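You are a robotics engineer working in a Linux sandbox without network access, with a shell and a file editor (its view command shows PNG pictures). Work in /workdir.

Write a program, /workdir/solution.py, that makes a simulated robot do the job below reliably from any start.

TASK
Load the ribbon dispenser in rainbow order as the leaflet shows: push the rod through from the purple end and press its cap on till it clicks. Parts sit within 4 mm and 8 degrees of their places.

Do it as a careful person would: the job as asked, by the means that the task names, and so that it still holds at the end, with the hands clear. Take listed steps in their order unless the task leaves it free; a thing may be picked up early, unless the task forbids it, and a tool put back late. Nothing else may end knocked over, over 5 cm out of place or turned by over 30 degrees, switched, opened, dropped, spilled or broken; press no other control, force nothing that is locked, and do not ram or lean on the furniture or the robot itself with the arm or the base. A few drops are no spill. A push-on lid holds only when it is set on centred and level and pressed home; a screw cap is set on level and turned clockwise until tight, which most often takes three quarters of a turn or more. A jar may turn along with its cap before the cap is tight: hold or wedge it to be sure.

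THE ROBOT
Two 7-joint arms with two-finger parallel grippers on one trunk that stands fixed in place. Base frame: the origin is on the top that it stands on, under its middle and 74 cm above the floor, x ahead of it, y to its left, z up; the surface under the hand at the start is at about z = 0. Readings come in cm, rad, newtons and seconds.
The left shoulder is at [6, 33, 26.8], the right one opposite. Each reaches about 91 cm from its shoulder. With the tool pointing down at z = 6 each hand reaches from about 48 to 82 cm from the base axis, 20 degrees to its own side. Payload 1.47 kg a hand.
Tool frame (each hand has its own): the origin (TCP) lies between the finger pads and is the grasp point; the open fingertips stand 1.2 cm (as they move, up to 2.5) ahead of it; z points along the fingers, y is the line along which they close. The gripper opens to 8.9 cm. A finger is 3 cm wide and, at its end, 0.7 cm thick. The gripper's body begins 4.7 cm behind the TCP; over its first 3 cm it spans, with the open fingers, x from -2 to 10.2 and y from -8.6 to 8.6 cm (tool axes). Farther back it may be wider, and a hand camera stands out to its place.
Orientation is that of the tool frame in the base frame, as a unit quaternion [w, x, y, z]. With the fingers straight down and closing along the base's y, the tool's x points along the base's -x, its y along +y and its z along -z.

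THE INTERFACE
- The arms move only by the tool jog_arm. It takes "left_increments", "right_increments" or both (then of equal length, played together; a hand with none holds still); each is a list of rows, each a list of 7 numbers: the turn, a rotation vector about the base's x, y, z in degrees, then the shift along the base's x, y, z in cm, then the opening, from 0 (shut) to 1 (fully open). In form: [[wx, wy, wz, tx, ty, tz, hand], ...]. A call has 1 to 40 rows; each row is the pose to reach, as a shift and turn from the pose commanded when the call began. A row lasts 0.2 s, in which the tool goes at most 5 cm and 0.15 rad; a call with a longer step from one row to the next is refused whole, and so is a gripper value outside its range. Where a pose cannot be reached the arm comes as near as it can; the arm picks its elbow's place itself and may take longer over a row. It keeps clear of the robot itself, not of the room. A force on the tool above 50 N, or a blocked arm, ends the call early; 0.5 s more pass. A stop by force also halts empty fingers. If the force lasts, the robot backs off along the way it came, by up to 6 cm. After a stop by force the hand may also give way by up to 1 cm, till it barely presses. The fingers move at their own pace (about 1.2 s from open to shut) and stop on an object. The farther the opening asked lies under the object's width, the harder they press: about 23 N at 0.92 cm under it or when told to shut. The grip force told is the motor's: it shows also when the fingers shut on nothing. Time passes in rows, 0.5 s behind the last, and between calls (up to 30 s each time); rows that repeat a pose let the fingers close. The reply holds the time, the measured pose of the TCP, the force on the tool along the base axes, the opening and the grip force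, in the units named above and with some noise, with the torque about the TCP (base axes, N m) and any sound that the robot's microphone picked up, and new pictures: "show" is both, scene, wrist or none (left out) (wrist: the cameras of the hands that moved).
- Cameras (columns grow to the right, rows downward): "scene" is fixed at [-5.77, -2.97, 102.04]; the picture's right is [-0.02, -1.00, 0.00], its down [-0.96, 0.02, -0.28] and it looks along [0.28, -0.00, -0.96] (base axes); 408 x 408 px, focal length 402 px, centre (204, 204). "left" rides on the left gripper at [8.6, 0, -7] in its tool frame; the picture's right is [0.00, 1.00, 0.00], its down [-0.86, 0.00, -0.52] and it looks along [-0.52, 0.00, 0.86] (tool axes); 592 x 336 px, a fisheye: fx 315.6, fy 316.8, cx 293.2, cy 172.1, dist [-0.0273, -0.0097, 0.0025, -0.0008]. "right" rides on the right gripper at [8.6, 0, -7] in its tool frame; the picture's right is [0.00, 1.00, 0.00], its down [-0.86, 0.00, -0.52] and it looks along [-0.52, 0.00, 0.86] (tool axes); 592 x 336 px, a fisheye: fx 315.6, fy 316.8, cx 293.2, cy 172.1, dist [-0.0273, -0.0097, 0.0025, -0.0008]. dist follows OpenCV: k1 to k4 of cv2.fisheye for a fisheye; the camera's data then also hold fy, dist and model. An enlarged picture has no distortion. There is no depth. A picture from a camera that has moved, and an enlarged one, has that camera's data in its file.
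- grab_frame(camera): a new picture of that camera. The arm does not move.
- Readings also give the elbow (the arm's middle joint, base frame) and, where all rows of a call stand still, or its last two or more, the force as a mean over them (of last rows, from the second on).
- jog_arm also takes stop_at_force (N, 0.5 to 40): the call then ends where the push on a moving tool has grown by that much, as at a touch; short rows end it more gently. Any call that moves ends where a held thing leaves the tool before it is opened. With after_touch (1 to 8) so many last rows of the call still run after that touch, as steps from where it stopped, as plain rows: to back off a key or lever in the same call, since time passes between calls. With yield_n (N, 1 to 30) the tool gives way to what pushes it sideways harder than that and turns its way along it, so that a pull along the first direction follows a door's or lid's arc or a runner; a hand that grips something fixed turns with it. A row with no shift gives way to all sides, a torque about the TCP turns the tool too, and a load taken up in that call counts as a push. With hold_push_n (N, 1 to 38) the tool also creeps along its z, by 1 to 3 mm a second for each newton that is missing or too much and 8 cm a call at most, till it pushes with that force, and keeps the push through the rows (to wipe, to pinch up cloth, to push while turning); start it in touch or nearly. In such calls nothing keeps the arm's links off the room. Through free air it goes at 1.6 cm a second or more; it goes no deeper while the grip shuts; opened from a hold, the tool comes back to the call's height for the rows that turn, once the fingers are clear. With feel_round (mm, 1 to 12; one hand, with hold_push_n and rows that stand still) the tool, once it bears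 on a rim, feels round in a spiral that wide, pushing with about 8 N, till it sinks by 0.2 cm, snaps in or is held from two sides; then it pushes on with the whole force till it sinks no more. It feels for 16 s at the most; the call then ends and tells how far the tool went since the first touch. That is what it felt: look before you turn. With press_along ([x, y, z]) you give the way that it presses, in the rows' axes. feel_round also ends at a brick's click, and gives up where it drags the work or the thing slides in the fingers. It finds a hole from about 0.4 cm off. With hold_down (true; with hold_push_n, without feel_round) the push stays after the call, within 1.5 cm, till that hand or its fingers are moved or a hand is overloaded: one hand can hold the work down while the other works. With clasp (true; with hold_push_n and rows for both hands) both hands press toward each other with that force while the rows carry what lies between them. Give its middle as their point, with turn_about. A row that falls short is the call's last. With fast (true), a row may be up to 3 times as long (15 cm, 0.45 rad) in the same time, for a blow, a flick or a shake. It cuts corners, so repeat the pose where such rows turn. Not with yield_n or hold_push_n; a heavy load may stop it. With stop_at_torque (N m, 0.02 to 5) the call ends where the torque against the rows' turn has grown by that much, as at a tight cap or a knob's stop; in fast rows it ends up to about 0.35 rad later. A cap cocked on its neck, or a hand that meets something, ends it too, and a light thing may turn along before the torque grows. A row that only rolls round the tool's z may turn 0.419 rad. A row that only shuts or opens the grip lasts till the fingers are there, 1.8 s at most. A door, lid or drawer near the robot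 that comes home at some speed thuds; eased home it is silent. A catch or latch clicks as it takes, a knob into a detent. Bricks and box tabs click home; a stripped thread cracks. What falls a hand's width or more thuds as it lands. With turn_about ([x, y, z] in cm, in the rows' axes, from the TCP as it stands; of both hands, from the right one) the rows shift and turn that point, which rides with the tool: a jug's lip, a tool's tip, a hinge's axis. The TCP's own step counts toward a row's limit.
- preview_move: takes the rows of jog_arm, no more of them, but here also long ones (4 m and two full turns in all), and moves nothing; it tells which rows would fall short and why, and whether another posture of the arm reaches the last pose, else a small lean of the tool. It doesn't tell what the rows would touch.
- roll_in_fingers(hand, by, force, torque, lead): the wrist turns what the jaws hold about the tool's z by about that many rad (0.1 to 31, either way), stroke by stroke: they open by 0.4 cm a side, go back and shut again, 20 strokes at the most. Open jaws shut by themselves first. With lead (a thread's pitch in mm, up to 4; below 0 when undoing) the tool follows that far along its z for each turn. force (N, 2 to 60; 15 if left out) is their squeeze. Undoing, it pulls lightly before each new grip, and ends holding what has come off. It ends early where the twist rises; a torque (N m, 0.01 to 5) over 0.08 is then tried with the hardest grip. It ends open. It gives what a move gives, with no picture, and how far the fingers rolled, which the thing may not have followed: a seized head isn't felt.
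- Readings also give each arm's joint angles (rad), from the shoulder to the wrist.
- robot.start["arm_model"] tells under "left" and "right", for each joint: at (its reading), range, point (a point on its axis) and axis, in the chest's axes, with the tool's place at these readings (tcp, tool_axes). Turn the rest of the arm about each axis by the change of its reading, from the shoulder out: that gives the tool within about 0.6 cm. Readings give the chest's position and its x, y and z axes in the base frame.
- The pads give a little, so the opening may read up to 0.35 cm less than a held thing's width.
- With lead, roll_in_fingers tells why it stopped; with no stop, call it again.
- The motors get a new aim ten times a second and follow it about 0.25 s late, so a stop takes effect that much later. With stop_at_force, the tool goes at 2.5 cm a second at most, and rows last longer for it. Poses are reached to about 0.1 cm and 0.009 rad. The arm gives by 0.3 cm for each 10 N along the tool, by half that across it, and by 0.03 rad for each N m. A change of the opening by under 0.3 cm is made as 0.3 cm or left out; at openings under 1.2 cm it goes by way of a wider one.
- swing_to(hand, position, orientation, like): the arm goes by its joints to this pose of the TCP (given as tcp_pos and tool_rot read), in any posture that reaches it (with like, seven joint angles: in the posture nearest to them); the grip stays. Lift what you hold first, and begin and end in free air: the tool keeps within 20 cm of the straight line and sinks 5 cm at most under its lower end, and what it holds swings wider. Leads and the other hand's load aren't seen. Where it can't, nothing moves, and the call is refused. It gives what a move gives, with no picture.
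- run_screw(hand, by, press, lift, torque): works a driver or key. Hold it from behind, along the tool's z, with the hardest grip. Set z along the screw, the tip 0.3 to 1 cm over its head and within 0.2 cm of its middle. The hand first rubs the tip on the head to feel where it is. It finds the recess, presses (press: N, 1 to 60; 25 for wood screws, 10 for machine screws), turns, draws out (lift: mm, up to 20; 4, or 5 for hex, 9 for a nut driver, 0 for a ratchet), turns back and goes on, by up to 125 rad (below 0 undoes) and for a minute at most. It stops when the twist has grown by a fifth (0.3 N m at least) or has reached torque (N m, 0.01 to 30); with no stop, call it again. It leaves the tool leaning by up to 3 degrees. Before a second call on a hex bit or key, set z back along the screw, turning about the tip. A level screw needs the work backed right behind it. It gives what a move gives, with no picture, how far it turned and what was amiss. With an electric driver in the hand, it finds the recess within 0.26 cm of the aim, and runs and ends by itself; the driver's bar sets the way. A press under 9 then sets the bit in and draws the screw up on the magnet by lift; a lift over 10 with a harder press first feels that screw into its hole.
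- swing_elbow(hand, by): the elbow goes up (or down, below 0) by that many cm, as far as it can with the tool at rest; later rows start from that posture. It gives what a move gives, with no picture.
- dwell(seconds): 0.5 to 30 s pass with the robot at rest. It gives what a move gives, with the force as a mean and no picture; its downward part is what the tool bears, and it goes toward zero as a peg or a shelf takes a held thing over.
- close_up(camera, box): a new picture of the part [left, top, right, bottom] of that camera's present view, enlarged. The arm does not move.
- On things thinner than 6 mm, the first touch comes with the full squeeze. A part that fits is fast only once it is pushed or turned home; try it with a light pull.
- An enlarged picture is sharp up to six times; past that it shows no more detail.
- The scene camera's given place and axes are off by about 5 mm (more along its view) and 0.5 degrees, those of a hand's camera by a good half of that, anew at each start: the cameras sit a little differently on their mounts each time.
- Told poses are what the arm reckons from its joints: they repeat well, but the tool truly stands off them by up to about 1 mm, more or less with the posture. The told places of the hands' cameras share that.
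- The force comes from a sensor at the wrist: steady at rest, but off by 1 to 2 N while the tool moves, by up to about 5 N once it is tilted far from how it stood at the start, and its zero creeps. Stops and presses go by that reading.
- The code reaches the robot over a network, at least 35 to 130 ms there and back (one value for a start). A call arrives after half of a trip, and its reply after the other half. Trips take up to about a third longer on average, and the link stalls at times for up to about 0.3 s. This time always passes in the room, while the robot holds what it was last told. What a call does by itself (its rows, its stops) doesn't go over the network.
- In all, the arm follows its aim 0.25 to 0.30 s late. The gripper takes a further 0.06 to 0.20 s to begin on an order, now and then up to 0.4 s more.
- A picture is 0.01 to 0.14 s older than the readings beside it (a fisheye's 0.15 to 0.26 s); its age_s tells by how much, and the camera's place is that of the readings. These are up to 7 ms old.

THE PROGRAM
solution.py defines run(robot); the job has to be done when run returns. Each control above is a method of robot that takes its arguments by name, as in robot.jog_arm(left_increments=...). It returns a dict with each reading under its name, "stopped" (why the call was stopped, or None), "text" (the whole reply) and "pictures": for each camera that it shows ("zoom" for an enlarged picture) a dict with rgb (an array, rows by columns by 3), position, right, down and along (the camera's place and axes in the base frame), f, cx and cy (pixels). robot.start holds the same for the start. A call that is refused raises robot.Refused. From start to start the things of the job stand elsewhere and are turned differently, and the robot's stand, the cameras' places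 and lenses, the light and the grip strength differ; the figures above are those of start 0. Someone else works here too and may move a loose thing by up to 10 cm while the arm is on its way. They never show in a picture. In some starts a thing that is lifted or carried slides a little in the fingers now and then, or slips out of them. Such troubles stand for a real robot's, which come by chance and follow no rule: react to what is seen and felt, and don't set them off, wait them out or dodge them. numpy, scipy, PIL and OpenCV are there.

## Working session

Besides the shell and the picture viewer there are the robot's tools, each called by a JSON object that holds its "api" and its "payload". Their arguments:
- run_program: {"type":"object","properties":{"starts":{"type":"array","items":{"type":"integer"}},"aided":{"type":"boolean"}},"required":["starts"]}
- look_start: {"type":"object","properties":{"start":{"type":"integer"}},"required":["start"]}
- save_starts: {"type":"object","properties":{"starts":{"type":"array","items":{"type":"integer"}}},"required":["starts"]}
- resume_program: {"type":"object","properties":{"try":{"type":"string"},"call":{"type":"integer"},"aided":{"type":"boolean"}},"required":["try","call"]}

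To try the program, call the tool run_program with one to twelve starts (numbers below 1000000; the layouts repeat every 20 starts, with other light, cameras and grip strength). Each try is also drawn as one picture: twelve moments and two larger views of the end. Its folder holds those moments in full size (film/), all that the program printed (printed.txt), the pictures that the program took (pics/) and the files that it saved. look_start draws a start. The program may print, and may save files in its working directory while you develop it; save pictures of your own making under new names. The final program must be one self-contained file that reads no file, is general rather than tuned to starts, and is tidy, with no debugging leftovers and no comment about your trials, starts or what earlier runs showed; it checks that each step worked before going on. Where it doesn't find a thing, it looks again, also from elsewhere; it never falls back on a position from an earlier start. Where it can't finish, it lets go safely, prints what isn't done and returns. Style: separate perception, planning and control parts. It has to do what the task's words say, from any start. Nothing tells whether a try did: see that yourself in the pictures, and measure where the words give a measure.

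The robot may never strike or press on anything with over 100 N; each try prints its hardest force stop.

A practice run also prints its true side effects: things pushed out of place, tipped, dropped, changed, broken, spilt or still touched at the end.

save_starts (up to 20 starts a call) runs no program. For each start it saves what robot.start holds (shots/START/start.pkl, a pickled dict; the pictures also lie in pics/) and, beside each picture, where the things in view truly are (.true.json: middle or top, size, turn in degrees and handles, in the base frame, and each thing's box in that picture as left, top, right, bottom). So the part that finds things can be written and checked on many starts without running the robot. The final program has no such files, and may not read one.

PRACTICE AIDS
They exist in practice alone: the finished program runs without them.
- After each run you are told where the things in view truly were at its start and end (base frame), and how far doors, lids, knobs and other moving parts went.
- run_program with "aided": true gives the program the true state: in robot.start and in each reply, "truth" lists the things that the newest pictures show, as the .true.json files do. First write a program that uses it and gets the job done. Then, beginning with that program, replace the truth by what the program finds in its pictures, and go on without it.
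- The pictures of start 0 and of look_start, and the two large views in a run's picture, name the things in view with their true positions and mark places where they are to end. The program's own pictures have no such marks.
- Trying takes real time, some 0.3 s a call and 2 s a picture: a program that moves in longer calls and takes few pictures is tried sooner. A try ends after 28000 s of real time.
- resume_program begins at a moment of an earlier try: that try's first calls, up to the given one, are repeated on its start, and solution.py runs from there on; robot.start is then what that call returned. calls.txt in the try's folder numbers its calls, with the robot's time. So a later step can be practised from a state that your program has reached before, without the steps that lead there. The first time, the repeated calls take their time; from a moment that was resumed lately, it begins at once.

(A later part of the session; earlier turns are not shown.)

```bash
cd /workdir; cat build.sh; cat src/a_geom.py src/b_models.py src/c_view.py
```

```text
#!/bin/bash
# usage: build.sh out files...
out=$1; shift
python3 - "$out" "$@" <<'PY'
import sys
open(sys.argv[1],'w').write('\n\n\n'.join(open(f).read().strip('\n') for f in sys.argv[2:])+'\n')
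PY
# ---------------------------------------------------------------- geometry

X, Y, Z = np.eye(3)


def unit(v):
    return v / np.linalg.norm(v, axis=-1, keepdims=True)


def turn(vector):
    """The rotation matrix of a rotation vector in rad."""
    return cv2.Rodrigues(np.array(vector, float))[0]


def turn_vector(rotation):
    return Rotation.from_matrix(rotation).as_rotvec()


def wrap(angle):
    return (angle + np.pi) % (2 * np.pi) - np.pi


class Pose:
    """A place p (cm) and a rotation R, whose columns are the axes."""

    def __init__(self, p=(0, 0, 0), R=np.eye(3)):
        self.p, self.R = np.array(p, float), np.array(R, float)

    @staticmethod
    def level(p, yaw):
        return Pose(p, turn(Z * yaw))

    def __mul__(self, other):
        return Pose(self(other.p), self.R @ other.R)

    def __call__(self, points):
        return np.asarray(points, float) @ self.R.T + self.p

    def __repr__(self):
        return "[%.2f %.2f %.2f] heading %.1f slope %.1f" % (
            *self.p, np.degrees(self.yaw), np.degrees(np.arcsin(np.clip(self.axis[2], -1, 1))))

    @property
    def inverse(self):
        return Pose(-self.R.T @ self.p, self.R.T)

    @property
    def axis(self):
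        return self.R[:, 0]

    @property
    def yaw(self):
        return np.arctan2(self.R[1, 0], self.R[0, 0])

    @property
    def on_end(self):
        return abs(self.axis[2]) > 0.9

    @property
    def upright(self):
        """Rolled about its x so that its z points up as far as it can."""
        return self if self.on_end else self * Pose(R=turn(X * np.arctan2(-self.R[2, 1], self.R[2, 2])))

    def shifted(self, by):
        return Pose(self.p + by, self.R)

    def nudged(self, change):
        """Shifted by change[:3] and turned by change[3:], both in its own axes."""
        return self * Pose(change[:3], turn(change[3:]))

    def apart(self, other):
        """The distance (cm) and the angle (rad) to another pose."""
        return np.linalg.norm(self.p - other.p), np.linalg.norm(turn_vector(self.R.T @ other.R))


class Solid:
    """A convex body of one colour, with the edges that a picture can show."""

    def __init__(self, corners, colour=None, traced=True):
        self.corners, self.colour, self.traced = np.array(corners, float), colour, traced
        hull = ConvexHull(self.corners)
        self.planes, face = np.unique(hull.equations.round(5) + 0.0, axis=0, return_inverse=True)
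        face = face.ravel()
        edges = [(*np.delete(triangle, k), face[i], face[j])
                 for i, triangle in enumerate(hull.simplices) for k, j in enumerate(hull.neighbors[i])
                 if i < j and hull.equations[i, :3] @ hull.equations[j, :3] < 0.9999]
        self.edges = np.array(edges)


def box(x, y, z, colour=None, traced=True):
    return Solid([(a, b, c) for a in x for b in y for c in z], colour, traced)


def lathe(profile, sides, colour=None, traced=True):
    """A prism about the x axis, flat on top; the profile lists (x, distance of the flats)."""
    angles = (np.arange(sides) + 0.5) * 2 * np.pi / sides
    corner = 1 / np.cos(np.pi / sides) if sides < 12 else 1
    return Solid([(x, r * corner * np.sin(a), r * corner * np.cos(a)) for x, r in profile for a in angles],
                 colour, traced)


class Shape:
    """A group of solids, which may shift against each other by play, with sample points along their edges."""

    def __init__(self, solids, spacing=0.3, play=0.03):
        self.solids, self.play = solids, play
        self.corners = np.concatenate([s.corners for s in solids])
        self.middle = (self.corners.min(axis=0) + self.corners.max(axis=0)) / 2
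        self.radius = np.linalg.norm(self.corners - self.middle, axis=1).max()
        samples = []
        for solid in (s for s in solids if s.traced):
            for a, b, one, other in solid.edges:
                start, line = solid.corners[a], solid.corners[b] - solid.corners[a]
                count = max(1, round(np.linalg.norm(line) / spacing))
                samples += [(start + line * (k + 0.5) / count, unit(line),
                             solid.planes[one, :3], solid.planes[other, :3]) for k in range(count)]
        self.points, self.tangents, self.normal_a, self.normal_b = np.reshape(samples, (-1, 4, 3)).swapaxes(0, 1)
        self.sharp = np.sum(self.normal_a * self.normal_b, axis=1) < 0.85


def cast(bodies, origin, rays):
    """Distance and colour of what each unit ray meets first among bodies, a list of (shape, pose)."""
    depth, colour = np.full(len(rays), np.inf), np.full(len(rays), "", object)
    for shape, pose in bodies:
        start, local = pose.inverse(origin), rays @ pose.R
        if np.linalg.norm(np.cross(local, shape.middle - start), axis=1).min(initial=np.inf) > shape.radius:
            continue
        for solid in shape.solids:
            slope = local @ solid.planes[:, :3].T
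            slope[slope == 0] = 1e-12
            reach = -(solid.planes[:, :3] @ start + solid.planes[:, 3]) / slope
            enter = np.where(slope < 0, reach, -np.inf).max(axis=1)
            leave = np.where(slope > 0, reach, np.inf).min(axis=1)
            hit = (enter > 0) & (enter < leave) & (enter < depth)
            depth[hit], colour[hit] = enter[hit], solid.colour or "plain"
    return depth, colour
# ---------------------------------------------------------------- the things and the robot, in cm
# Every part has its x along the rod's line: the cradle's toward its purple wall, the rod's from the
# middle of its knob toward its tip, and the cap's toward its hole.

RAINBOW = ("red", "orange", "yellow", "green", "blue")  # from the white wall to the purple one
SLOT_PITCH, AXLE_HEIGHT = 2.6, 4.2
WALL_INSIDE, WALL_OUTSIDE, WALL_WIDTH, TROUGH_WIDTH = 6.35, 7.25, 6.3, 6.0
SPOOL_RADIUS, SPOOL_HALF = 2.7, 1.05
KNOB_RADIUS, KNOB_HALF, SHAFT_RADIUS, ROD_REACH = 1.205, 1.3, 0.405, 17.15
FULL_GAP, FINGER_HALF = 8.9, 1.65
# The robot's own post with its bracket and the bases of its arms, as round columns: x, y, radius, height.
FIXTURES = ((-0.7, 0, 2.8, 40), (0, 0, 5, 10), (5.5, 0.9, 2.2, 10.3), (5.5, -0.9, 2.2, 10.3),
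            (6, 33, 8.2, 40), (6, -33, 8.2, 40))
HAND_CAMERA = Pose([8.6, 0, -7], np.column_stack([Y, unit(np.array([-0.8564, 0, -0.5164])),
                                                  unit(np.array([-0.5164, 0, 0.8564]))]))


def disc(x, radius, height=0.0, colour=None):
    """A circle drawn on a face that looks along x, away from the part's middle."""
    return Solid(lathe([(x - 0.005, radius), (x + 0.005, radius)], 20).corners + Z * height, colour)


def cradle_shape():
    solids = [box((-7.5, 7.5), (-3.6, 3.6), (0, 1.25), traced=False)]
    for side, colour in ((1, "purple"), (-1, None)):
        solids.append(box((side * WALL_INSIDE, side * WALL_OUTSIDE), (-WALL_WIDTH / 2, WALL_WIDTH / 2), (1.25, 5.8), colour))
        solids.append(Solid([(x, side * y, z) for x in (-WALL_OUTSIDE - 0.01, WALL_OUTSIDE + 0.01)
                             for y, z in ((3.0, 1.25), (3.0, 2.7), (2.5, 2.7), (0.5, 1.27))]))
        solids += [disc(x, 0.72 if x == max(side * WALL_INSIDE, side * WALL_OUTSIDE) else 0.46, AXLE_HEIGHT, colour)
                   for x in (side * WALL_INSIDE, side * WALL_OUTSIDE)]
    for k in (-1.5, -0.5, 0.5, 1.5):
        solids.append(Solid([(k * SLOT_PITCH + side * x, y, z) for side in (1, -1) for y in (-2.2, 2.2)
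                             for x, z in ((0.155, 1.3), (0.155, 3.17), (0.055, 3.6))]))
    return Shape(solids)


def spool_shape(colour):
    solids = [lathe([(-0.93, 2.55), (0.93, 2.55)], 36, colour)]
    solids += [lathe([(side * 0.93, SPOOL_RADIUS), (side * SPOOL_HALF, SPOOL_RADIUS)], 36) for side in (1, -1)]
    for side in (1, -1):
        solids += [disc(side * SPOOL_HALF, 2.11, colour=colour), disc(side * (SPOOL_HALF + 0.01), 1.31),
                   disc(side * (SPOOL_HALF + 0.02), 0.8)]
    return Shape(solids)


KNOB = lathe([(-KNOB_HALF, 1.02), (-1.1, KNOB_RADIUS), (1.21, KNOB_RADIUS), (KNOB_HALF, 1.12)], 8, "purple")
SHAFT = lathe([(KNOB_HALF, SHAFT_RADIUS), (ROD_REACH - 0.35, SHAFT_RADIUS), (ROD_REACH, 0.17)], 24)
SHAPES = {"cradle": cradle_shape(), **{colour: spool_shape(colour) for colour in RAINBOW},
          "rod": Shape([KNOB, SHAFT], 0.2), "cap": Shape([KNOB, disc(KNOB_HALF, 0.64, colour="purple")], 0.15)}
# The ways in which a part can lie: the height of its origin, and how far its x dips.
LIES = {"cradle": [(0, 0)], "rod": [(2.0, 0), (1.25, 0.05)], "cap": [(KNOB_RADIUS, 0), (KNOB_HALF, -np.pi / 2)],
        **{colour: [(AXLE_HEIGHT, 0), (SPOOL_RADIUS, 0), (SPOOL_HALF, -np.pi / 2)] for colour in RAINBOW}}
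# The dips to look for where a part leans on something.
LEANS = {"cradle": (-0.15, 0, 0.15), "rod": (-0.3, -0.2, -0.1, 0, 0.1, 0.2, 0.3),
         **dict.fromkeys(("cap", *RAINBOW), (0, -0.3, -0.6, -0.9, -1.2, -1.45))}

# How far rod and cap travel from where they first catch to where they belong.
TRAVEL = {"rod": ROD_REACH - KNOB_HALF, "cap": ROD_REACH - KNOB_HALF - 2 * WALL_OUTSIDE}
END_FOR_END = Pose.level([0, 0, 0], np.pi)


def home(name):
    """Where a part belongs, in the cradle's frame."""
    if name in RAINBOW:
        return Pose([(RAINBOW.index(name) - 2) * SLOT_PITCH, 0, AXLE_HEIGHT])
    side = 1 if name == "rod" else -1
    return Pose.level([side * (WALL_OUTSIDE + KNOB_HALF), 0, AXLE_HEIGHT], np.pi * (name == "rod"))


@functools.cache
def loaded_cradle(seated):
    """The cradle with these parts in it."""
    parts = [Solid(home(name)(solid.corners), solid.colour) for name in seated for solid in SHAPES[name].solids[:3]]
    return Shape(SHAPES["cradle"].solids + parts, play=0.1) if parts else SHAPES["cradle"]


def fingertip(gap):
    """How far the fingertips stand ahead of the TCP; they swing on links."""
    return float(np.interp(gap, (0, 0.8, 2.4, 3.5, 5.3, 6.5, 7.7, 8.9), (2.43, 2.5, 2.53, 2.47, 2.24, 2, 1.66, 1.2)))


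@functools.cache
def hand_shape(gap):
    """The gripper with its camera and wrist, in the tool's frame."""
    tip, inner = fingertip(gap), gap / 2
    knuckle, behind = np.interp(gap, (0, 2.4, 5.3, 8.9), (5.6, 6.5, 7.6, 8.8)), np.interp(gap, (2.4, 8.9), (4.2, 6.4))
    boxes = [((-2.2, 2.2), (-5.4, 5.4), (-4.2, -7.5)), ((-5.6, 4), (-5.4, 5.4), (-7.5, -13)),
             ((7, 11.2), (-2.2, 2.2), (-6.4, -12)), ((-4.5, 4.5), (-4.5, 4.5), (-13, -30))]
    solids = [box(*sides, "hand") for sides in boxes]
    for side in (1, -1):
        link = [(inner + 0.6, tip - 2), (inner + 1.5, tip - 2), (inner - 0.3, tip - 5), (knuckle, -behind),
                (knuckle, -behind - 2), (0, -7)]
        solids += [box((-FINGER_HALF, FINGER_HALF), (side * (inner - 0.05), side * (inner + 0.7)), (tip, tip - 4.1), "hand"),
                   Solid([(x, side * y, z) for x in (-1.5, 1.5) for y, z in link], "hand")]
    return Shape(solids, 1.0)


def finger_outline():
    """The ends of the open fingers, exactly as their own camera sees them."""
    solids = []
    for side in (1, -1):
        for width, tip, inner, outer in ((1.41, 1.09, 4.44, 4.64), (1.65, 1.05, 4.64, 5.12)):
            solids.append(Solid([(sign * x, side * y, z) for sign in (1, -1) for y in (inner, outer)
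                                 for x, z in ((width - 0.17, tip), (width, tip - 0.17), (width, -2))], "black"))
        solids.append(box((-1.7, 1.7), (side * 4.8, side * 6), (-0.5, -4), "hand", False))
    return Shape(solids, 0.08, 0)
# ---------------------------------------------------------------- perception: pictures and edge fitting

# Middle of the hue (degrees), its half width, and the least saturation.
PAINTS = {"red": (0, 13, 0.45), "orange": (23.5, 6.5, 0.62), "yellow": (49, 8, 0.55), "green": (125, 35, 0.28),
          "blue": (219, 20, 0.36), "purple": (308, 34, 0.24), "wood": (34, 7, 0.36)}


class View:
    """One picture with its camera. Pixel centres lie at whole numbers."""

    def __init__(self, picture, mount, hands=()):
        self.rgb, self.hands = picture["rgb"].astype(np.float32) * mount.balance, list(hands)
        axes = np.column_stack([picture["right"], picture["down"], picture["along"]])
        self.told = Pose(picture["position"], Rotation.from_matrix(axes).as_matrix())
        self.mount = mount
        self.focal = np.array([picture["f"], picture.get("fy", picture["f"])], float)
        self.centre = np.array([picture["cx"], picture["cy"]], float) - 0.5
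        self.bend = picture["dist"] if picture.get("model") == "fisheye" else None
        self.size = np.array(self.rgb.shape[1::-1])
        self.smooth = cv2.GaussianBlur(self.rgb, (0, 0), 0.7)
        self.hsv = cv2.cvtColor(self.smooth / 255, cv2.COLOR_RGB2HSV)
        self.paints = {}

    @property
    def pose(self):
        return self.told.nudged(self.mount.error)

    def bent(self, angle):
        return angle * np.polyval([*self.bend[::-1], 1], angle ** 2)

    def project(self, points, pose=None):
        local = (pose or self.pose).inverse(points)
        if self.bend is None:
            return self.centre + self.focal * local[..., :2] / np.maximum(local[..., 2:], 1e-3)
        side = np.linalg.norm(local[..., :2], axis=-1, keepdims=True) + 1e-9
        angle = np.minimum(np.arctan2(side, local[..., 2:]), 1.45)
        return self.centre + self.focal * local[..., :2] / side * self.bent(angle)

    def rays(self, pixels):
        flat = (np.asarray(pixels, float) - self.centre) / self.focal
        if self.bend is not None:
            bent = np.linalg.norm(flat, axis=-1, keepdims=True) + 1e-9
            angles = np.linspace(0, 1.45, 200)
            flat = flat / bent * np.tan(np.interp(bent, self.bent(angles), angles))
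        return unit(np.concatenate([flat, np.ones_like(flat[..., :1])], axis=-1)) @ self.pose.R.T

    def on_level(self, pixels, height):
        eye, rays = self.pose.p, self.rays(pixels)
        return eye + rays * (height - eye[2]) / np.minimum(rays[..., 2:], -1e-3)

    def holds(self, pixels, margin=0):
        return np.all((pixels >= margin) & (pixels <= self.size - 1 - margin), axis=-1)

    def clear(self):
        """1 where no hand is in the way, else 0."""
        coarse = np.stack(np.meshgrid(*(np.arange(0, n, 4) + 1.5 for n in self.size)), axis=-1)
        free = np.isinf(cast(self.hands, self.pose.p, self.rays(coarse.reshape(-1, 2)))[0]).reshape(coarse.shape[:2])
        free = cv2.erode(free.astype(np.float32), np.ones((3, 3)))
        return cv2.resize(free, tuple(self.size), interpolation=cv2.INTER_NEAREST)

    def shows(self, pixels):
        return self.holds(pixels) * sample(self.clear, pixels)

    def pixels_per_cm(self, point):
        return self.focal[0] / np.linalg.norm(point - self.pose.p)

    def paint(self, colour):
        """How surely each pixel has this colour, from 0 to 1."""
        if colour == "black":
            return np.clip(3 - 5 * self.hsv[..., 2] / np.median(self.hsv[..., 2]), 0, 1)
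        if colour not in self.paints:
            middle, width, least = PAINTS[colour]
            hue, saturation, value = np.moveaxis(self.hsv, 2, 0)
            off = np.abs((hue - middle + 180) % 360 - 180)
            self.paints[colour] = (np.clip((width - off) / (0.4 * width) + 0.5, 0, 1)
                                   * np.clip((saturation - least) / 0.12 + 0.5, 0, 1)
                                   * np.clip(value / 0.03 - 1, 0, 1)).astype(np.float32)
        return self.paints[colour]


class Mount:
    """How a camera sits off its told place: a shift (cm) and a turn (rad) in its own axes."""

    def __init__(self, shift, angle):
        self.error, self.balance = np.zeros(6), np.ones(3, np.float32)
        self.spread = np.array([shift] * 3 + [angle] * 3)


def sample(image, pixels):
    flat = pixels.reshape(-1, pixels.shape[-2], 2).astype(np.float32)
    values = cv2.remap(image, flat, None, cv2.INTER_LINEAR, borderMode=cv2.BORDER_REPLICATE)
    return values.reshape(pixels.shape[:-1] + image.shape[2:])


class Edges:
    """The edge points of a shape that one view should show, and where the picture has them."""

    def __init__(self, view, shape, pose, others, reach, painted_only):
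        self.view, eye = view, view.pose.p
        self.tolerance = max(1.5, shape.play * view.pixels_per_cm(pose(shape.middle)))
        to_eye = pose.inverse(eye) - shape.points
        faces_a, faces_b = (np.sum(n * to_eye, axis=1) > 0 for n in (shape.normal_a, shape.normal_b))
        pixels = view.project(pose(shape.points))
        index = np.flatnonzero(((faces_a != faces_b) | (shape.sharp & faces_a)) & view.holds(pixels, 3))
        bodies, lines = [(shape, pose), *others, *view.hands], pose(shape.points[index]) - eye
        index = index[cast(bodies, eye, unit(lines))[0] > np.linalg.norm(lines, axis=1) - 0.05]
        pixels = pixels[index]
        along = unit(view.project(pose(shape.points[index] + 0.01 * shape.tangents[index])) - pixels + 1e-9)
        across = along[:, ::-1] * [1, -1]
        before, behind = (cast(bodies, eye, view.rays(pixels + side * across))[1] for side in (-1.5, 1.5))
        own = {s.colour for s in shape.solids if s.colour not in (None, "hand")}
        painted = (before != behind) & np.array([a in own or b in own for a, b in zip(before, behind)], bool)
        keep = (painted | (not painted_only)) & (before != "hand") & (behind != "hand")
        self.index, self.points, self.painted = index[keep], shape.points[index[keep]], painted[keep]
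        self.across, self.found, self.weight = across[keep], pixels[keep], np.zeros(keep.sum())
        self.expected, self.merit = self.found, np.zeros((keep.sum(), 1))
        if keep.any():
            self.search(along[keep], before[keep], behind[keep], own, int(np.ceil(reach)))

    def search(self, along, before, behind, own, reach):
        steps = np.arange(-reach - 3, reach + 4)
        line = self.found[:, None] + steps[:, None] * self.across[:, None]
        rgb = np.mean([sample(self.view.smooth, line + k * along[:, None]) for k in (-1.5, 0, 1.5)], axis=0)
        rise = np.linalg.norm(rgb[:, 2:] - rgb[:, :-2], axis=2)
        merit = np.where(self.painted[:, None], 0, rise[:, 2:-2] / (rise[:, 2:-2] + 12))
        for colour in own:
            sign = self.painted * ((behind == colour).astype(float) - (before == colour))
            paint = sample(self.view.paint(colour), line)
            step = sign[:, None] * (paint[:, 6:] + paint[:, 5:-1] - paint[:, 1:-5] - paint[:, :-6]) / 2
            merit += np.clip(step - 0.15, 0, 1) * rise[:, 2:-2] / (rise[:, 2:-2] + 6)
        merit *= (rise[:, 2:-2] >= rise[:, 1:-3]) & (rise[:, 2:-2] >= rise[:, 3:-1]) & (rise[:, 2:-2] > 3)
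        best = np.argmax(merit * np.exp(-0.7 * (steps[3:-3] / reach) ** 2), axis=1)
        rows = np.arange(len(best))
        low, peak, high = (rise[rows, best + k] for k in (1, 2, 3))
        offset = steps[3:-3][best] + np.clip(0.5 * (high - low) / np.maximum(2 * peak - low - high, 1e-6), -1, 1)
        self.found = self.found + offset[:, None] * self.across
        self.merit = np.minimum(2 * merit, 1)
        self.weight = self.merit[rows, best]

    def votes(self, pose, shifts, blur):
        """For each small shift of the shape, how many of its edges come to lie on edges of the picture."""
        slope = [np.sum((self.view.project(pose(self.points + 0.01 * axis)) - self.expected) * self.across, axis=1) / 0.01
                 for axis in np.eye(3)]
        steps = np.arange(self.merit.shape[1])
        near = np.max(self.merit[:, None] * np.exp(-((steps[:, None] - steps) / blur) ** 2), axis=2)
        index = np.clip(np.round(shifts @ slope + steps.mean()), 0, steps[-1]).astype(int)
        return near[np.arange(len(near)), index].sum(axis=1)

    def misfit(self, pose, camera=None):
        """In pixels, across each edge."""
        return np.sum((self.view.project(pose(self.points), camera) - self.found) * self.across, axis=1)

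    def support(self, pose):
        """The share of the edges found where they should be, or nan if the view shows too few."""
        good = self.weight * np.exp(-(self.misfit(pose) / self.tolerance) ** 2)
        if self.painted.sum() < 10:
            return good.mean() if len(good) > 80 else np.nan
        return np.sqrt(good.mean() * good[self.painted].mean())


def solve(misfit, weight, change, freedom, scale):
    """Improves the change of a pose so that misfit(change) gets small, outliers aside."""
    for _ in range(3):
        residual = misfit(change)
        trust = weight / (1 + (residual / scale) ** 2) ** 2 / np.maximum(scale, 1.5) ** 2
        slope = np.array([(misfit(change + 1e-4 * step) - residual) / 1e-4 for step in np.eye(6)])
        stiffness = np.asarray(freedom) ** -2.0
        change = change - np.linalg.solve((slope * trust) @ slope.T + np.diag(stiffness),
                                          (slope * trust) @ residual + stiffness * change)
    return change


def vote(shape, pose, views, freedom, slack, others):
    """The pose shifted, by up to slack, to where most of the shape's edges meet edges of the views."""
    limits = np.minimum(slack, 1.5 * freedom[:3])
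    shifts = np.array(list(itertools.product(*(np.linspace(-limit, limit, 2 * int(limit / 0.08) + 1) for limit in limits))))
    votes = 0
    for view in views:
        zoom = view.pixels_per_cm(pose(shape.middle))
        votes += Edges(view, shape, pose, others, 1.2 * slack * zoom, False).votes(pose, shifts, max(1.5, 0.1 * zoom))
    return pose * Pose(shifts[np.argmax(votes)])


def fit(shape, pose, views, freedom, slack, others=()):
    """Moves a shape, which may be off by slack (cm), onto its edges in the views. freedom is the spread of its
    shifts and turns. Returns the pose and, for each view, the share of its edges that the picture bears out."""
    change, zooms = np.zeros(6), np.array([view.pixels_per_cm(pose(shape.middle)) for view in views])
    while True:
        reaches = np.maximum(slack * zooms, 2)
        edges = [Edges(view, shape, pose.nudged(change), others, reach, slack > 0.45)
                 for view, reach in zip(views, reaches)]
        scale = np.concatenate([np.full(len(e.weight), max(0.7, reach / 3)) for e, reach in zip(edges, reaches)])
        change = solve(lambda x: np.concatenate([e.misfit(pose.nudged(x)) for e in edges]),
                       np.concatenate([e.weight for e in edges]), change, freedom, scale)
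        if reaches.max() <= 2.5 or slack < 1.5 * shape.play:
            return pose.nudged(change), np.array([e.support(pose.nudged(change)) for e in edges])
        slack *= 0.55


def calibrate(view, tool):
    """Finds how a hand's camera sits on its mount from the open fingers in its picture."""
    shape, mount = finger_outline(), view.mount
    for reach in (16, 12, 8, 5, 3, 2):
        edges = Edges(view, shape, tool, (), reach, True)
        mount.error = solve(lambda x: edges.misfit(tool, view.told.nudged(x)), edges.weight, mount.error,
                            mount.spread, max(0.7, reach / 3))
    return edges.support(tool)
```

```bash
cd /workdir; cat src/d_find.py src/e_kin.py
```

```text
# ---------------------------------------------------------------- perception: finding the parts

CELL = 0.5
GRID = np.stack(np.meshgrid(np.arange(-8, 66, CELL), np.arange(-52, 52, CELL), [0], indexing="ij"), axis=-1)[:, :, 0]
LEAST_MERIT, SURE_MERIT = 0.3, 0.42
COMPASS = np.arange(0, 360, 15).reshape(2, -1)  # headings in degrees, in two halves
# How freely a fit may shift and turn a part: in the table's axes, or in the tool's.
ON_TABLE = ((1, 1, 0.08), (0.003, 0.003, 0.2))
LOOSE = ((0.5, 0.5, 0.3), (0.02, 0.02, 0.2))
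LEANING = ((0.5, 0.5, 0.5), (0.15, 0.15, 0.2))
IN_HAND = ((0.5, 0.1, 0.4), (0.005, 0.15, 0.03))


def freedom_of(spreads, pose):
    """The same in the part's own axes."""
    return np.sqrt(np.square(spreads) @ np.square(pose.R)).ravel()


def leans(name, pose):
    if name == "cradle":
        return pose.R[2, 2] < 0.9993 or pose.p[2] > 0.6
    return min(abs(abs(np.arcsin(np.clip(pose.axis[2], -1, 1))) - abs(dip)) for _, dip in LIES[name]) > 0.07


def usual_freedom(name, pose):
    return freedom_of(LEANING if leans(name, pose) else ON_TABLE if name == "cradle" else LOOSE, pose)


def colour_of(name):
    return name if name in RAINBOW else "purple"


@functools.cache
def painted_part(name):
    """The solid that gives a part its colour."""
    return Shape([next(s for s in SHAPES[name].solids if s.colour == colour_of(name))])


def bodies(poses, but=None):
    return [(SHAPES[name], pose) for name, pose in poses.items() if name != but]


def cells(points):
    return (points - GRID[0, 0]) / CELL


def footprint(corners):
    outline = cv2.convexHull(cells(corners)[:, 1::-1].round().astype(np.int32))
    return cv2.fillConvexPoly(np.zeros(GRID.shape[:2], np.uint8), outline, 1) > 0


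def around(name, pose):
    """The distance of each cell of the grid from a part's footprint."""
    return ndimage.distance_transform_edt(~footprint(pose(SHAPES[name].corners))) * CELL


def silhouette(view, bodies, colour=None):
    """1 on and close around the pixels that these bodies cover, or their solids of one colour; else 0."""
    mask = np.zeros(view.rgb.shape[:2], np.float32)
    for shape, pose in bodies:
        for solid in (solid for solid in shape.solids if colour in (None, solid.colour)):
            cv2.fillConvexPoly(mask, cv2.convexHull(view.project(pose(solid.corners)).round().astype(np.int32)), 1)
    return cv2.dilate(mask, np.ones((9, 9)))


def bare_pixels(view):
    """The smooth stretches of the picture that have the tint of the largest one, which is table."""
    soft = np.log(cv2.GaussianBlur(view.rgb, (0, 0), 1.2) + 12)
    tint = cv2.GaussianBlur(soft - soft.mean(axis=2, keepdims=True), (0, 0), 1.2)
    rough = np.hypot(*np.gradient(soft.mean(axis=2))) + 2 * np.linalg.norm(np.gradient(tint, axis=(0, 1)), axis=(0, 3))
    labels, count = ndimage.label(ndimage.binary_opening(rough < 0.025, np.ones((4, 4))) & (view.clear > 0))
    sizes = np.bincount(labels.ravel())
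    tints = np.column_stack([np.bincount(labels.ravel(), tint[..., k].ravel()) for k in range(3)]) / sizes[:, None]
    table = tints[1 + sizes[1:].argmax()]
    alike = (np.linalg.norm(tints - table, axis=1) < 0.02) & (sizes > 300) & (np.arange(count + 1) > 0)
    bare = alike[labels] & (np.linalg.norm(tint - table, axis=2) < 0.06)
    return cv2.dilate(bare.astype(np.float32), np.ones((5, 5)))


def bare_table(views):
    """The cells of the grid that some view shows as bare table."""
    places = [view.project(GRID) for view in views]
    return np.any([view.holds(at) & (sample(bare_pixels(view), at) > 0.5) for view, at in zip(views, places)], axis=0)


def rising(taken):
    """A likely bound on the height of unknown things: they rise steeply from their outline, and the large ones
    lean away from the robot and have sheer sides."""
    large = ndimage.maximum_filter(ndimage.minimum_filter(taken, 21), 31) & taken
    depth = np.array(list(itertools.accumulate(large, lambda run, row: (run + 1.0) * row)))
    depth = np.maximum(large * ndimage.maximum_filter1d(depth, 9, axis=1), ndimage.distance_transform_edt(taken))
    return np.maximum(1.8 * CELL * depth, 2.4)


def clutter(views, bare, known, ceiling):
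    """The height of whatever else stands on the table, as far as no ceiling is known for it. What lies only close
    beside a known part is its shadow."""
    seen, covered = False, False
    for view in views:
        pixels = view.project(GRID)
        shown, hidden = view.shows(pixels) > 0.5, sample(silhouette(view, bodies(known)), pixels) > 0.5
        seen, covered = seen | (shown & ~hidden), covered | (shown & hidden)
    near = np.any([np.linalg.norm(GRID - [x, y, 0], axis=-1) < radius + 2.5 for x, y, radius, _ in FIXTURES], axis=0)
    taken = ndimage.binary_opening(~bare & (seen | ~covered) & ~near & (GRID[..., 0] > 6), np.ones((3, 3)))
    shade = np.any([around(name, pose) < 3 for name, pose in known.items()], axis=0)
    taken = ndimage.binary_dilation(taken & ~shade, np.ones((3, 3)), 6, mask=taken)
    return taken * np.where(np.isinf(ceiling), rising(taken & np.isinf(ceiling)), ceiling)


def spots(views, colour, heights, region, others):
    """The points at these heights over a region on whose colour the views agree, the surest first. The other parts
    may hide such a point, and their own colour does not count."""
    points = np.array([GRID + Z * height for height in heights])
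    painted, seen = 0, 0.3
    for view in views:
        paint, pixels = view.paint(colour) * (1 - silhouette(view, others, colour)), view.project(points)
        painted = painted + view.shows(pixels) * sample(paint, pixels)
        seen = seen + view.shows(pixels) * sample(np.maximum(paint, 1 - silhouette(view, others)), pixels)
    blur, least = (2.6, 0.12) if colour in RAINBOW else (1, 0.3)  # a spool's face shows its colour as a ring
    shares = ndimage.gaussian_filter(painted / seen, (0, blur, blur))
    peaks = (shares == ndimage.maximum_filter(shares, 7)) & (shares > least) & region
    return points[peaks][np.argsort(-shares[peaks])]


def likeness(name, shape, pose, views, others, shifts=np.zeros((1, 3))):
    """For each shift of the part, how well its colour as the model has it covers that in the views: 0 to 1."""
    part, common, joint = painted_part(name), 0, 30
    lattice = np.mgrid[-1:1:21j, -1:1:21j].reshape(2, -1).T
    for view in views:
        middle = view.project(pose(part.middle))
        pixels = middle + lattice * 1.2 * part.radius * view.pixels_per_cm(pose(part.middle))
        pixels = pixels[view.shows(pixels) > 0.5]
        depth, colour = cast([(shape, pose)], view.pose.p, view.rays(pixels))
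        nearest, its_colour = cast(others, view.pose.p, view.rays(pixels))
        telling = np.where(np.isinf(depth), its_colour != colour_of(name), depth < nearest)
        if telling.any():
            meant = colour[telling] == colour_of(name)
            moved = pixels[telling] + (view.project(pose(part.middle) + shifts) - middle)[:, None]
            paint = sample(view.paint(colour_of(name)), moved)
            common, joint = common + paint @ meant, joint + meant.sum() + paint @ ~meant
    return common / joint + np.zeros(len(shifts))


def rough_poses(name, shape, views, others, place, dip, headings, shifts):
    """For each row of headings, the likeliest pose of a part whose paint lies about a place, with its likeness."""
    tipped = Pose(R=turn(Y * dip)) * Pose(-painted_part(name).middle)
    for row in np.radians(headings):
        poses = [Pose.level(place, yaw) * tipped for yaw in row]
        scores = np.array([likeness(name, shape, pose, views, others, shifts) for pose in poses])
        which, shift = np.unravel_index(scores.argmax(), scores.shape)
        yield scores.max(), poses[which].shifted(shifts[shift])


def lying_guesses(name, shape, views, others, region):
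    """Rough poses of a part for each way in which it can lie."""
    part, shifts = painted_part(name), np.mgrid[-1.2:1.2:7j, -1.2:1.2:7j, 0:1].reshape(3, -1).T
    for height, dip in LIES[name]:
        lie = Pose(Z * height, turn(Y * dip))
        headings = COMPASS if name == "cradle" else [[0]] if lie.on_end else COMPASS[:1]
        top = lie(part.corners)[:, 2].max() - 0.2
        for x, y, _ in spots(views, colour_of(name), [top], region, others)[:3 * len(headings)]:
            yield from rough_poses(name, shape, views, others, [x, y, lie(part.middle)[2]], dip, headings, shifts)


def leaning_guesses(name, shape, views, others, region):
    """Rough poses of a part that leans on something, at any height."""
    shifts = np.mgrid[-1:1:7j, -1:1:7j, -2:0.4:7j].reshape(3, -1).T
    for place in spots(views, colour_of(name), np.arange(1.5, 10), region, others)[:2 if name in RAINBOW else 5]:
        for dip in LEANS[name]:
            yield from rough_poses(name, shape, views, others, place, dip, COMPASS, shifts)


def tilted(name, pose):
    """Other guesses for a spool, whose band looks much the same if it leans a little about its top."""
    return [pose * Pose(2 * Z, turn(Y * tilt)) * Pose(-2 * Z) for tilt in (0.12, -0.12, 0.25, -0.25) if name in RAINBOW]


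def along_wood(views, pose):
    """The rod turned about its knob to where the most wood shows along its shaft, and the share of wood."""
    yaws, reach = np.radians(np.arange(0, 360, 1.5)), np.linspace(2, ROD_REACH - 0.5, 20)[:, None]
    points = pose.p + np.column_stack([np.cos(yaws), np.sin(yaws), np.full(len(yaws), pose.axis[2])])[:, None] * reach
    wood, seen = 0, 2
    for view in views:
        pixels = view.project(points)
        shown = view.shows(pixels)
        wood, seen = wood + np.sum(shown * sample(view.paint("wood"), pixels), axis=1), seen + shown.sum(axis=1)
    best = np.argmax(ndimage.gaussian_filter1d(wood / seen, 2, mode="wrap"))
    return Pose(pose.p, turn(Z * (yaws[best] - pose.yaw)) @ pose.R), (wood / seen)[best]


def end_contrast(view, cap):
    """Which end of the cap faces the view (1, -1, or 0 for neither), and how even that face looks, from 0 to 1."""
    ring = np.array([[0, r * np.sin(a), r * np.cos(a)] for r in (0.15, 0.35, 0.55, 0.75) for a in np.arange(12) * np.pi / 6])
    for end in (1, -1):
        face = X * end * KNOB_HALF
        if end * cap.axis @ unit(view.pose.p - cap(face)) > 0.2:
            light = cv2.GaussianBlur(view.hsv[..., 2], (0, 0), 0.04 * view.pixels_per_cm(cap.p))
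            dark, bright = np.percentile(sample(light, view.project(cap(face + ring))), [10, 90])
            return end, dark / (bright + 1e-3)
    return 0, 1


def cap_is_backwards(views, cap):
    """Whether the views show the hole where the cap's back should be, and the other way round."""
    faces = [end_contrast(view, cap) for view in views if view.shows(view.project([cap.p]))[0] > 0.5]
    return sum(end * (evenness - 0.72) for end, evenness in faces) > 0


def best_fit(name, shape, views, known, guesses, freedom, tries, hints=()):
    """Fits a part from the likeliest guesses and hints. Returns the best merit, from 0 to 1, and its pose."""
    others, middle, results = bodies(known, name), painted_part(name).middle, []
    taken = [pose(painted_part(other).middle) for other, pose in known.items() if colour_of(other) == colour_of(name)]
    ranked = [(score, *(along_wood(views, pose) if name == "rod" else (pose, 1))) for score, pose in guesses
              if all(np.linalg.norm(pose(middle) - place) > 1.8 for place in taken)]
    ranked += [(likeness(name, shape, pose, views, others)[0], pose, 1) for pose in hints]
    ranked = sorted((entry for entry in ranked if entry[2] > 0.5), key=lambda entry: -entry[0] * entry[2])
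    for score, pose, wood in ranked[:tries]:
        near = [view for view in views if view.shows(view.project(pose([middle])))[0]]
        if near and score > max(0.2, 0.75 * ranked[0][0]):
            pose, support = fit(shape, pose, near, freedom(pose), 0.9, others)
            support = np.nansum(support) / (np.isfinite(support).sum() + 0.3)
            results.append((np.sqrt(support * likeness(name, shape, pose, near, others)[0]) * wood, pose))
    return max(results, key=lambda pair: pair[0], default=(0, None))


def find(name, shape, views, known, region, hints=()):
    """Looks for a part in a region of the table and at the poses hinted; known holds the other parts' poses.
    Returns its pose or None."""
    scene = name, shape, views, bodies(known, name), region
    merit, pose = best_fit(name, shape, views, known, lying_guesses(*scene), functools.partial(usual_freedom, name), 4, hints)
    if merit < SURE_MERIT:
        leaning = best_fit(name, shape, views, known, leaning_guesses(*scene), functools.partial(freedom_of, LEANING), 8)
        merit, pose = leaning if leaning[0] > max(merit + 0.05, SURE_MERIT) else (merit, pose)
    if merit <= LEAST_MERIT:
        return None
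    pose = pose * END_FOR_END if name == "cap" and cap_is_backwards(views, pose) else pose
    return pose if name == "cradle" else pose.upright


def off_home(name, pose, cradle):
    """How far a part is from its place in the cradle, and how far its axis is off."""
    place = cradle * home(name)
    along = pose.axis @ place.axis
    return np.linalg.norm(pose.p - place.p), np.arccos(min(abs(along) if name != "rod" else along, 1))


def in_rainbow_order(views, cradle):
    """Whether the views show each spool's colour in its slot."""
    poses = {"cradle": cradle, **{name: cradle * home(name) for name in RAINBOW}}
    return all(likeness(name, SHAPES[name], poses[name], views, bodies(poses, name))[0] > 0.3 for name in RAINBOW)


def way_to_go(name, pose, cradle):
    """How far the rod or the cap is short of its place if it has caught on the rod's line, else None."""
    local = (cradle * home(name)).inverse(pose.p)
    return -local[0] if np.hypot(*local[1:]) < 0.8 and -0.7 < -local[0] < TRAVEL[name] + 0.3 else None


class World:
    """What is known of the table: the poses of the loose parts, what sits in the cradle, and the height of all else."""

    def __init__(self):
        self.poses, self.seated, self.clutter = {}, (), np.zeros(GRID.shape[:2])
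        self.ceiling = np.full(GRID.shape[:2], np.inf)

    @property
    def missing(self):
        return [name for name in SHAPES if name not in (*self.poses, *self.seated)]

    def shape(self, name):
        return loaded_cradle(self.seated) if name == "cradle" else SHAPES[name]

    def bodies(self, but=None):
        return [(self.shape(name), pose) for name, pose in self.poses.items() if name != but]

    def seat(self, name):
        self.poses.pop(name, None)
        self.seated = tuple(other for other in SHAPES if other in (*self.seated, name))

    def unseat(self, name):
        self.seated = tuple(other for other in self.seated if other != name)
        self.poses[name] = self.poses["cradle"] * home(name)

    def caught(self, name):
        """Whether the rod or the cap hangs part of the way in."""
        return (name in TRAVEL and {name, "cradle"} <= self.poses.keys()
                and way_to_go(name, self.poses[name], self.poses["cradle"]) is not None)

    def on_a_rest(self, name):
        return (name in (*RAINBOW, "rod") and name in self.poses and not leans(name, self.poses[name])
                and abs(self.poses[name].p[2] - LIES[name][0][0]) < 0.45)

    def survey(self, views):
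        """Finds all parts anew; earlier poses only serve as hints."""
        bare, found = bare_table(views), {}
        tall = ndimage.binary_dilation(self.clutter > 8, iterations=6)  # the leaflet has pictures of the parts
        region = (ndimage.distance_transform_edt(~bare) * CELL < 5) & (GRID[..., 0] > 3) & ~tall
        for name in SHAPES:
            hints, expected = [self.poses[name]] if name in self.poses else [], {}
            if "cradle" in found:
                hints += [found["cradle"] * home(name) * Pose(-X * short) for short in np.arange(TRAVEL.get(name, 1))]
                expected = {other: found["cradle"] * home(other) for other in self.seated if other != name}
            pose = find(name, self.shape(name), views, {**expected, **found}, region, hints)
            if pose is not None:
                found[name] = pose
        self.poses, self.seated = dict(found), ()
        for name in filter(self.caught, found):
            self.poses[name] = found["cradle"] * home(name) * Pose(-X * way_to_go(name, found[name], found["cradle"]))
        for name in found.keys() - {"cradle"} if "cradle" in found else ():
            if np.all(np.less(off_home(name, self.poses[name], found["cradle"]), (0.4 if name in TRAVEL else 0.6, 0.2))):
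                self.seat(name)
        for name in filter(self.on_a_rest, found):
            self.ceiling[(around(name, found[name]) < 3) & np.isinf(self.ceiling)] = LIES[name][0][0] - 0.4
        unsupported = {name: pose for name, pose in found.items() if not self.on_a_rest(name)}
        self.clutter = clutter(views, bare, unsupported, self.ceiling)
# ---------------------------------------------------------------- planning: postures

ELBOW_LIMIT = 35.0  # the room may end close beside the arm: the left elbow stays about over its base
SWIVEL = 2  # the joint that swings the elbow sideways
LEAST_BEND, WRIST_LIMIT = 0.75, 2.75  # rad, of the elbow and of the last joint


def pointing_down(position, camera_bearing):
    """The tool pose with the fingers straight down and the camera standing out in this direction."""
    return Pose(position, turn(Z * camera_bearing) @ np.diag([1.0, -1, -1]))


class Kinematics:
    """The joints of one arm."""

    def __init__(self, start, hand):
        model, chest = start["arm_model"][hand], np.array(start["chest position"])
        self.side = 1 if hand == "left" else -1
        self.at, self.limits = np.array(model["at"]), np.array(model["range"]) + [0.06, -0.06]
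        self.limits[3, 0], self.limits[6] = LEAST_BEND, (-WRIST_LIMIT, WRIST_LIMIT)
        self.points, self.axes = np.array(model["point"]) + chest, unit(np.array(model["axis"]))
        self.tool = Pose(model["tcp"] + chest, Rotation.from_matrix(np.transpose(model["tool_axes"])).as_matrix())
        self.shoulder = self.points[0]
        self.parked = pointing_down([44, 34 if hand == "left" else -38, 32], self.side * np.pi / 2)
        self.parked_joints = self.posture(self.parked)

    def chain(self, joints):
        """The tool's pose, and a point and the axis of each joint."""
        link, points, axes = Pose(), [], []
        for point, axis, angle in zip(self.points, self.axes, joints - self.at):
            points.append(link(point))
            axes.append(link.R @ axis)
            rotation = turn(axis * angle)
            link = link * Pose(point - rotation @ point, rotation)
        return link * self.tool, np.array(points), np.array(axes)

    def reach(self, pose, joints, held=None):
        """The joints, but for one that is held, moved as little as may be till the tool has this pose; and the
        elbow's place."""
        joints, free = joints.copy(), np.arange(7) != held
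        for _ in range(15):
            tool, points, axes = self.chain(joints)
            error = np.r_[(pose.p - tool.p) / 30, cv2.Rodrigues(pose.R @ tool.R.T)[0].ravel()]
            if np.abs(error).max() < 2e-3:
                return joints, points[3]
            slope = np.r_[np.cross(axes, tool.p - points).T / 30, axes.T][:, free]
            step = slope.T @ np.linalg.solve(slope @ slope.T + 1e-4 * np.eye(6), error)
            joints[free] += step * min(1, 0.5 / np.abs(step).max())
        return None, None

    def allows(self, joints, elbow, spare):
        return (joints is not None and elbow[1] < ELBOW_LIMIT
                and np.all((joints > self.limits[:, 0] + spare) & (joints < self.limits[:, 1] - spare)))

    def posture(self, pose, spare=0.0, onward=None):
        """Joint angles that reach the pose with the elbow up and off the wall and with some rad to spare, and from
        which a straight move to the pose onward does too; or None."""
        line = pose.p - self.shoulder
        bearing = np.arctan2(line[1], line[0])
        if not 8 < np.linalg.norm(line[:2]) < 80:
            return None
        upright = np.array([-self.side * bearing, 0, 0, 2.2, 0, 1, -self.side * wrap(bearing - pose.yaw)])
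        upright = self.reach(pose, upright, SWIVEL)[0]
        if upright is None or upright[3] > self.limits[3, 1] + 0.06:
            return None
        for swivel in (0, 0.25, -0.25, 0.5, -0.5, 0.75):
            joints, elbow = self.reach(pose, upright + swivel * np.eye(7)[SWIVEL], SWIVEL)
            if self.allows(joints, elbow, spare) and (onward is None or self.allows(*self.reach(onward, joints), spare)):
                return joints
        return None

    def balls(self, joints):
        """The centres and radii of balls that take in the arm and its hand."""
        tool, points, _ = self.chain(joints)
        spine = [self.shoulder - Z * 20, *points[[0, 2, 3, 4, 6]]]
        links = np.concatenate([np.linspace(a, b, 8) for a, b in zip(spine, spine[1:])])
        hand = tool([(0, 0, 0), (0, 4, -5), (0, -4, -5), (-1, 0, -10), (8, 0, -9)])
        return np.r_[links, hand], np.r_[np.full(len(links), 5.5), 3, 4, 4, 5.5, 3.5]


def arms_apart(arm, joints, other_joints):
    """The gap between an arm and the other one in these postures."""
    (ours, radii), (theirs, other_radii) = arm.kinematics.balls(joints), arm.other.kinematics.balls(other_joints)
    return (np.linalg.norm(ours[:, None] - theirs, axis=2) - radii[:, None] - other_radii).min()
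```

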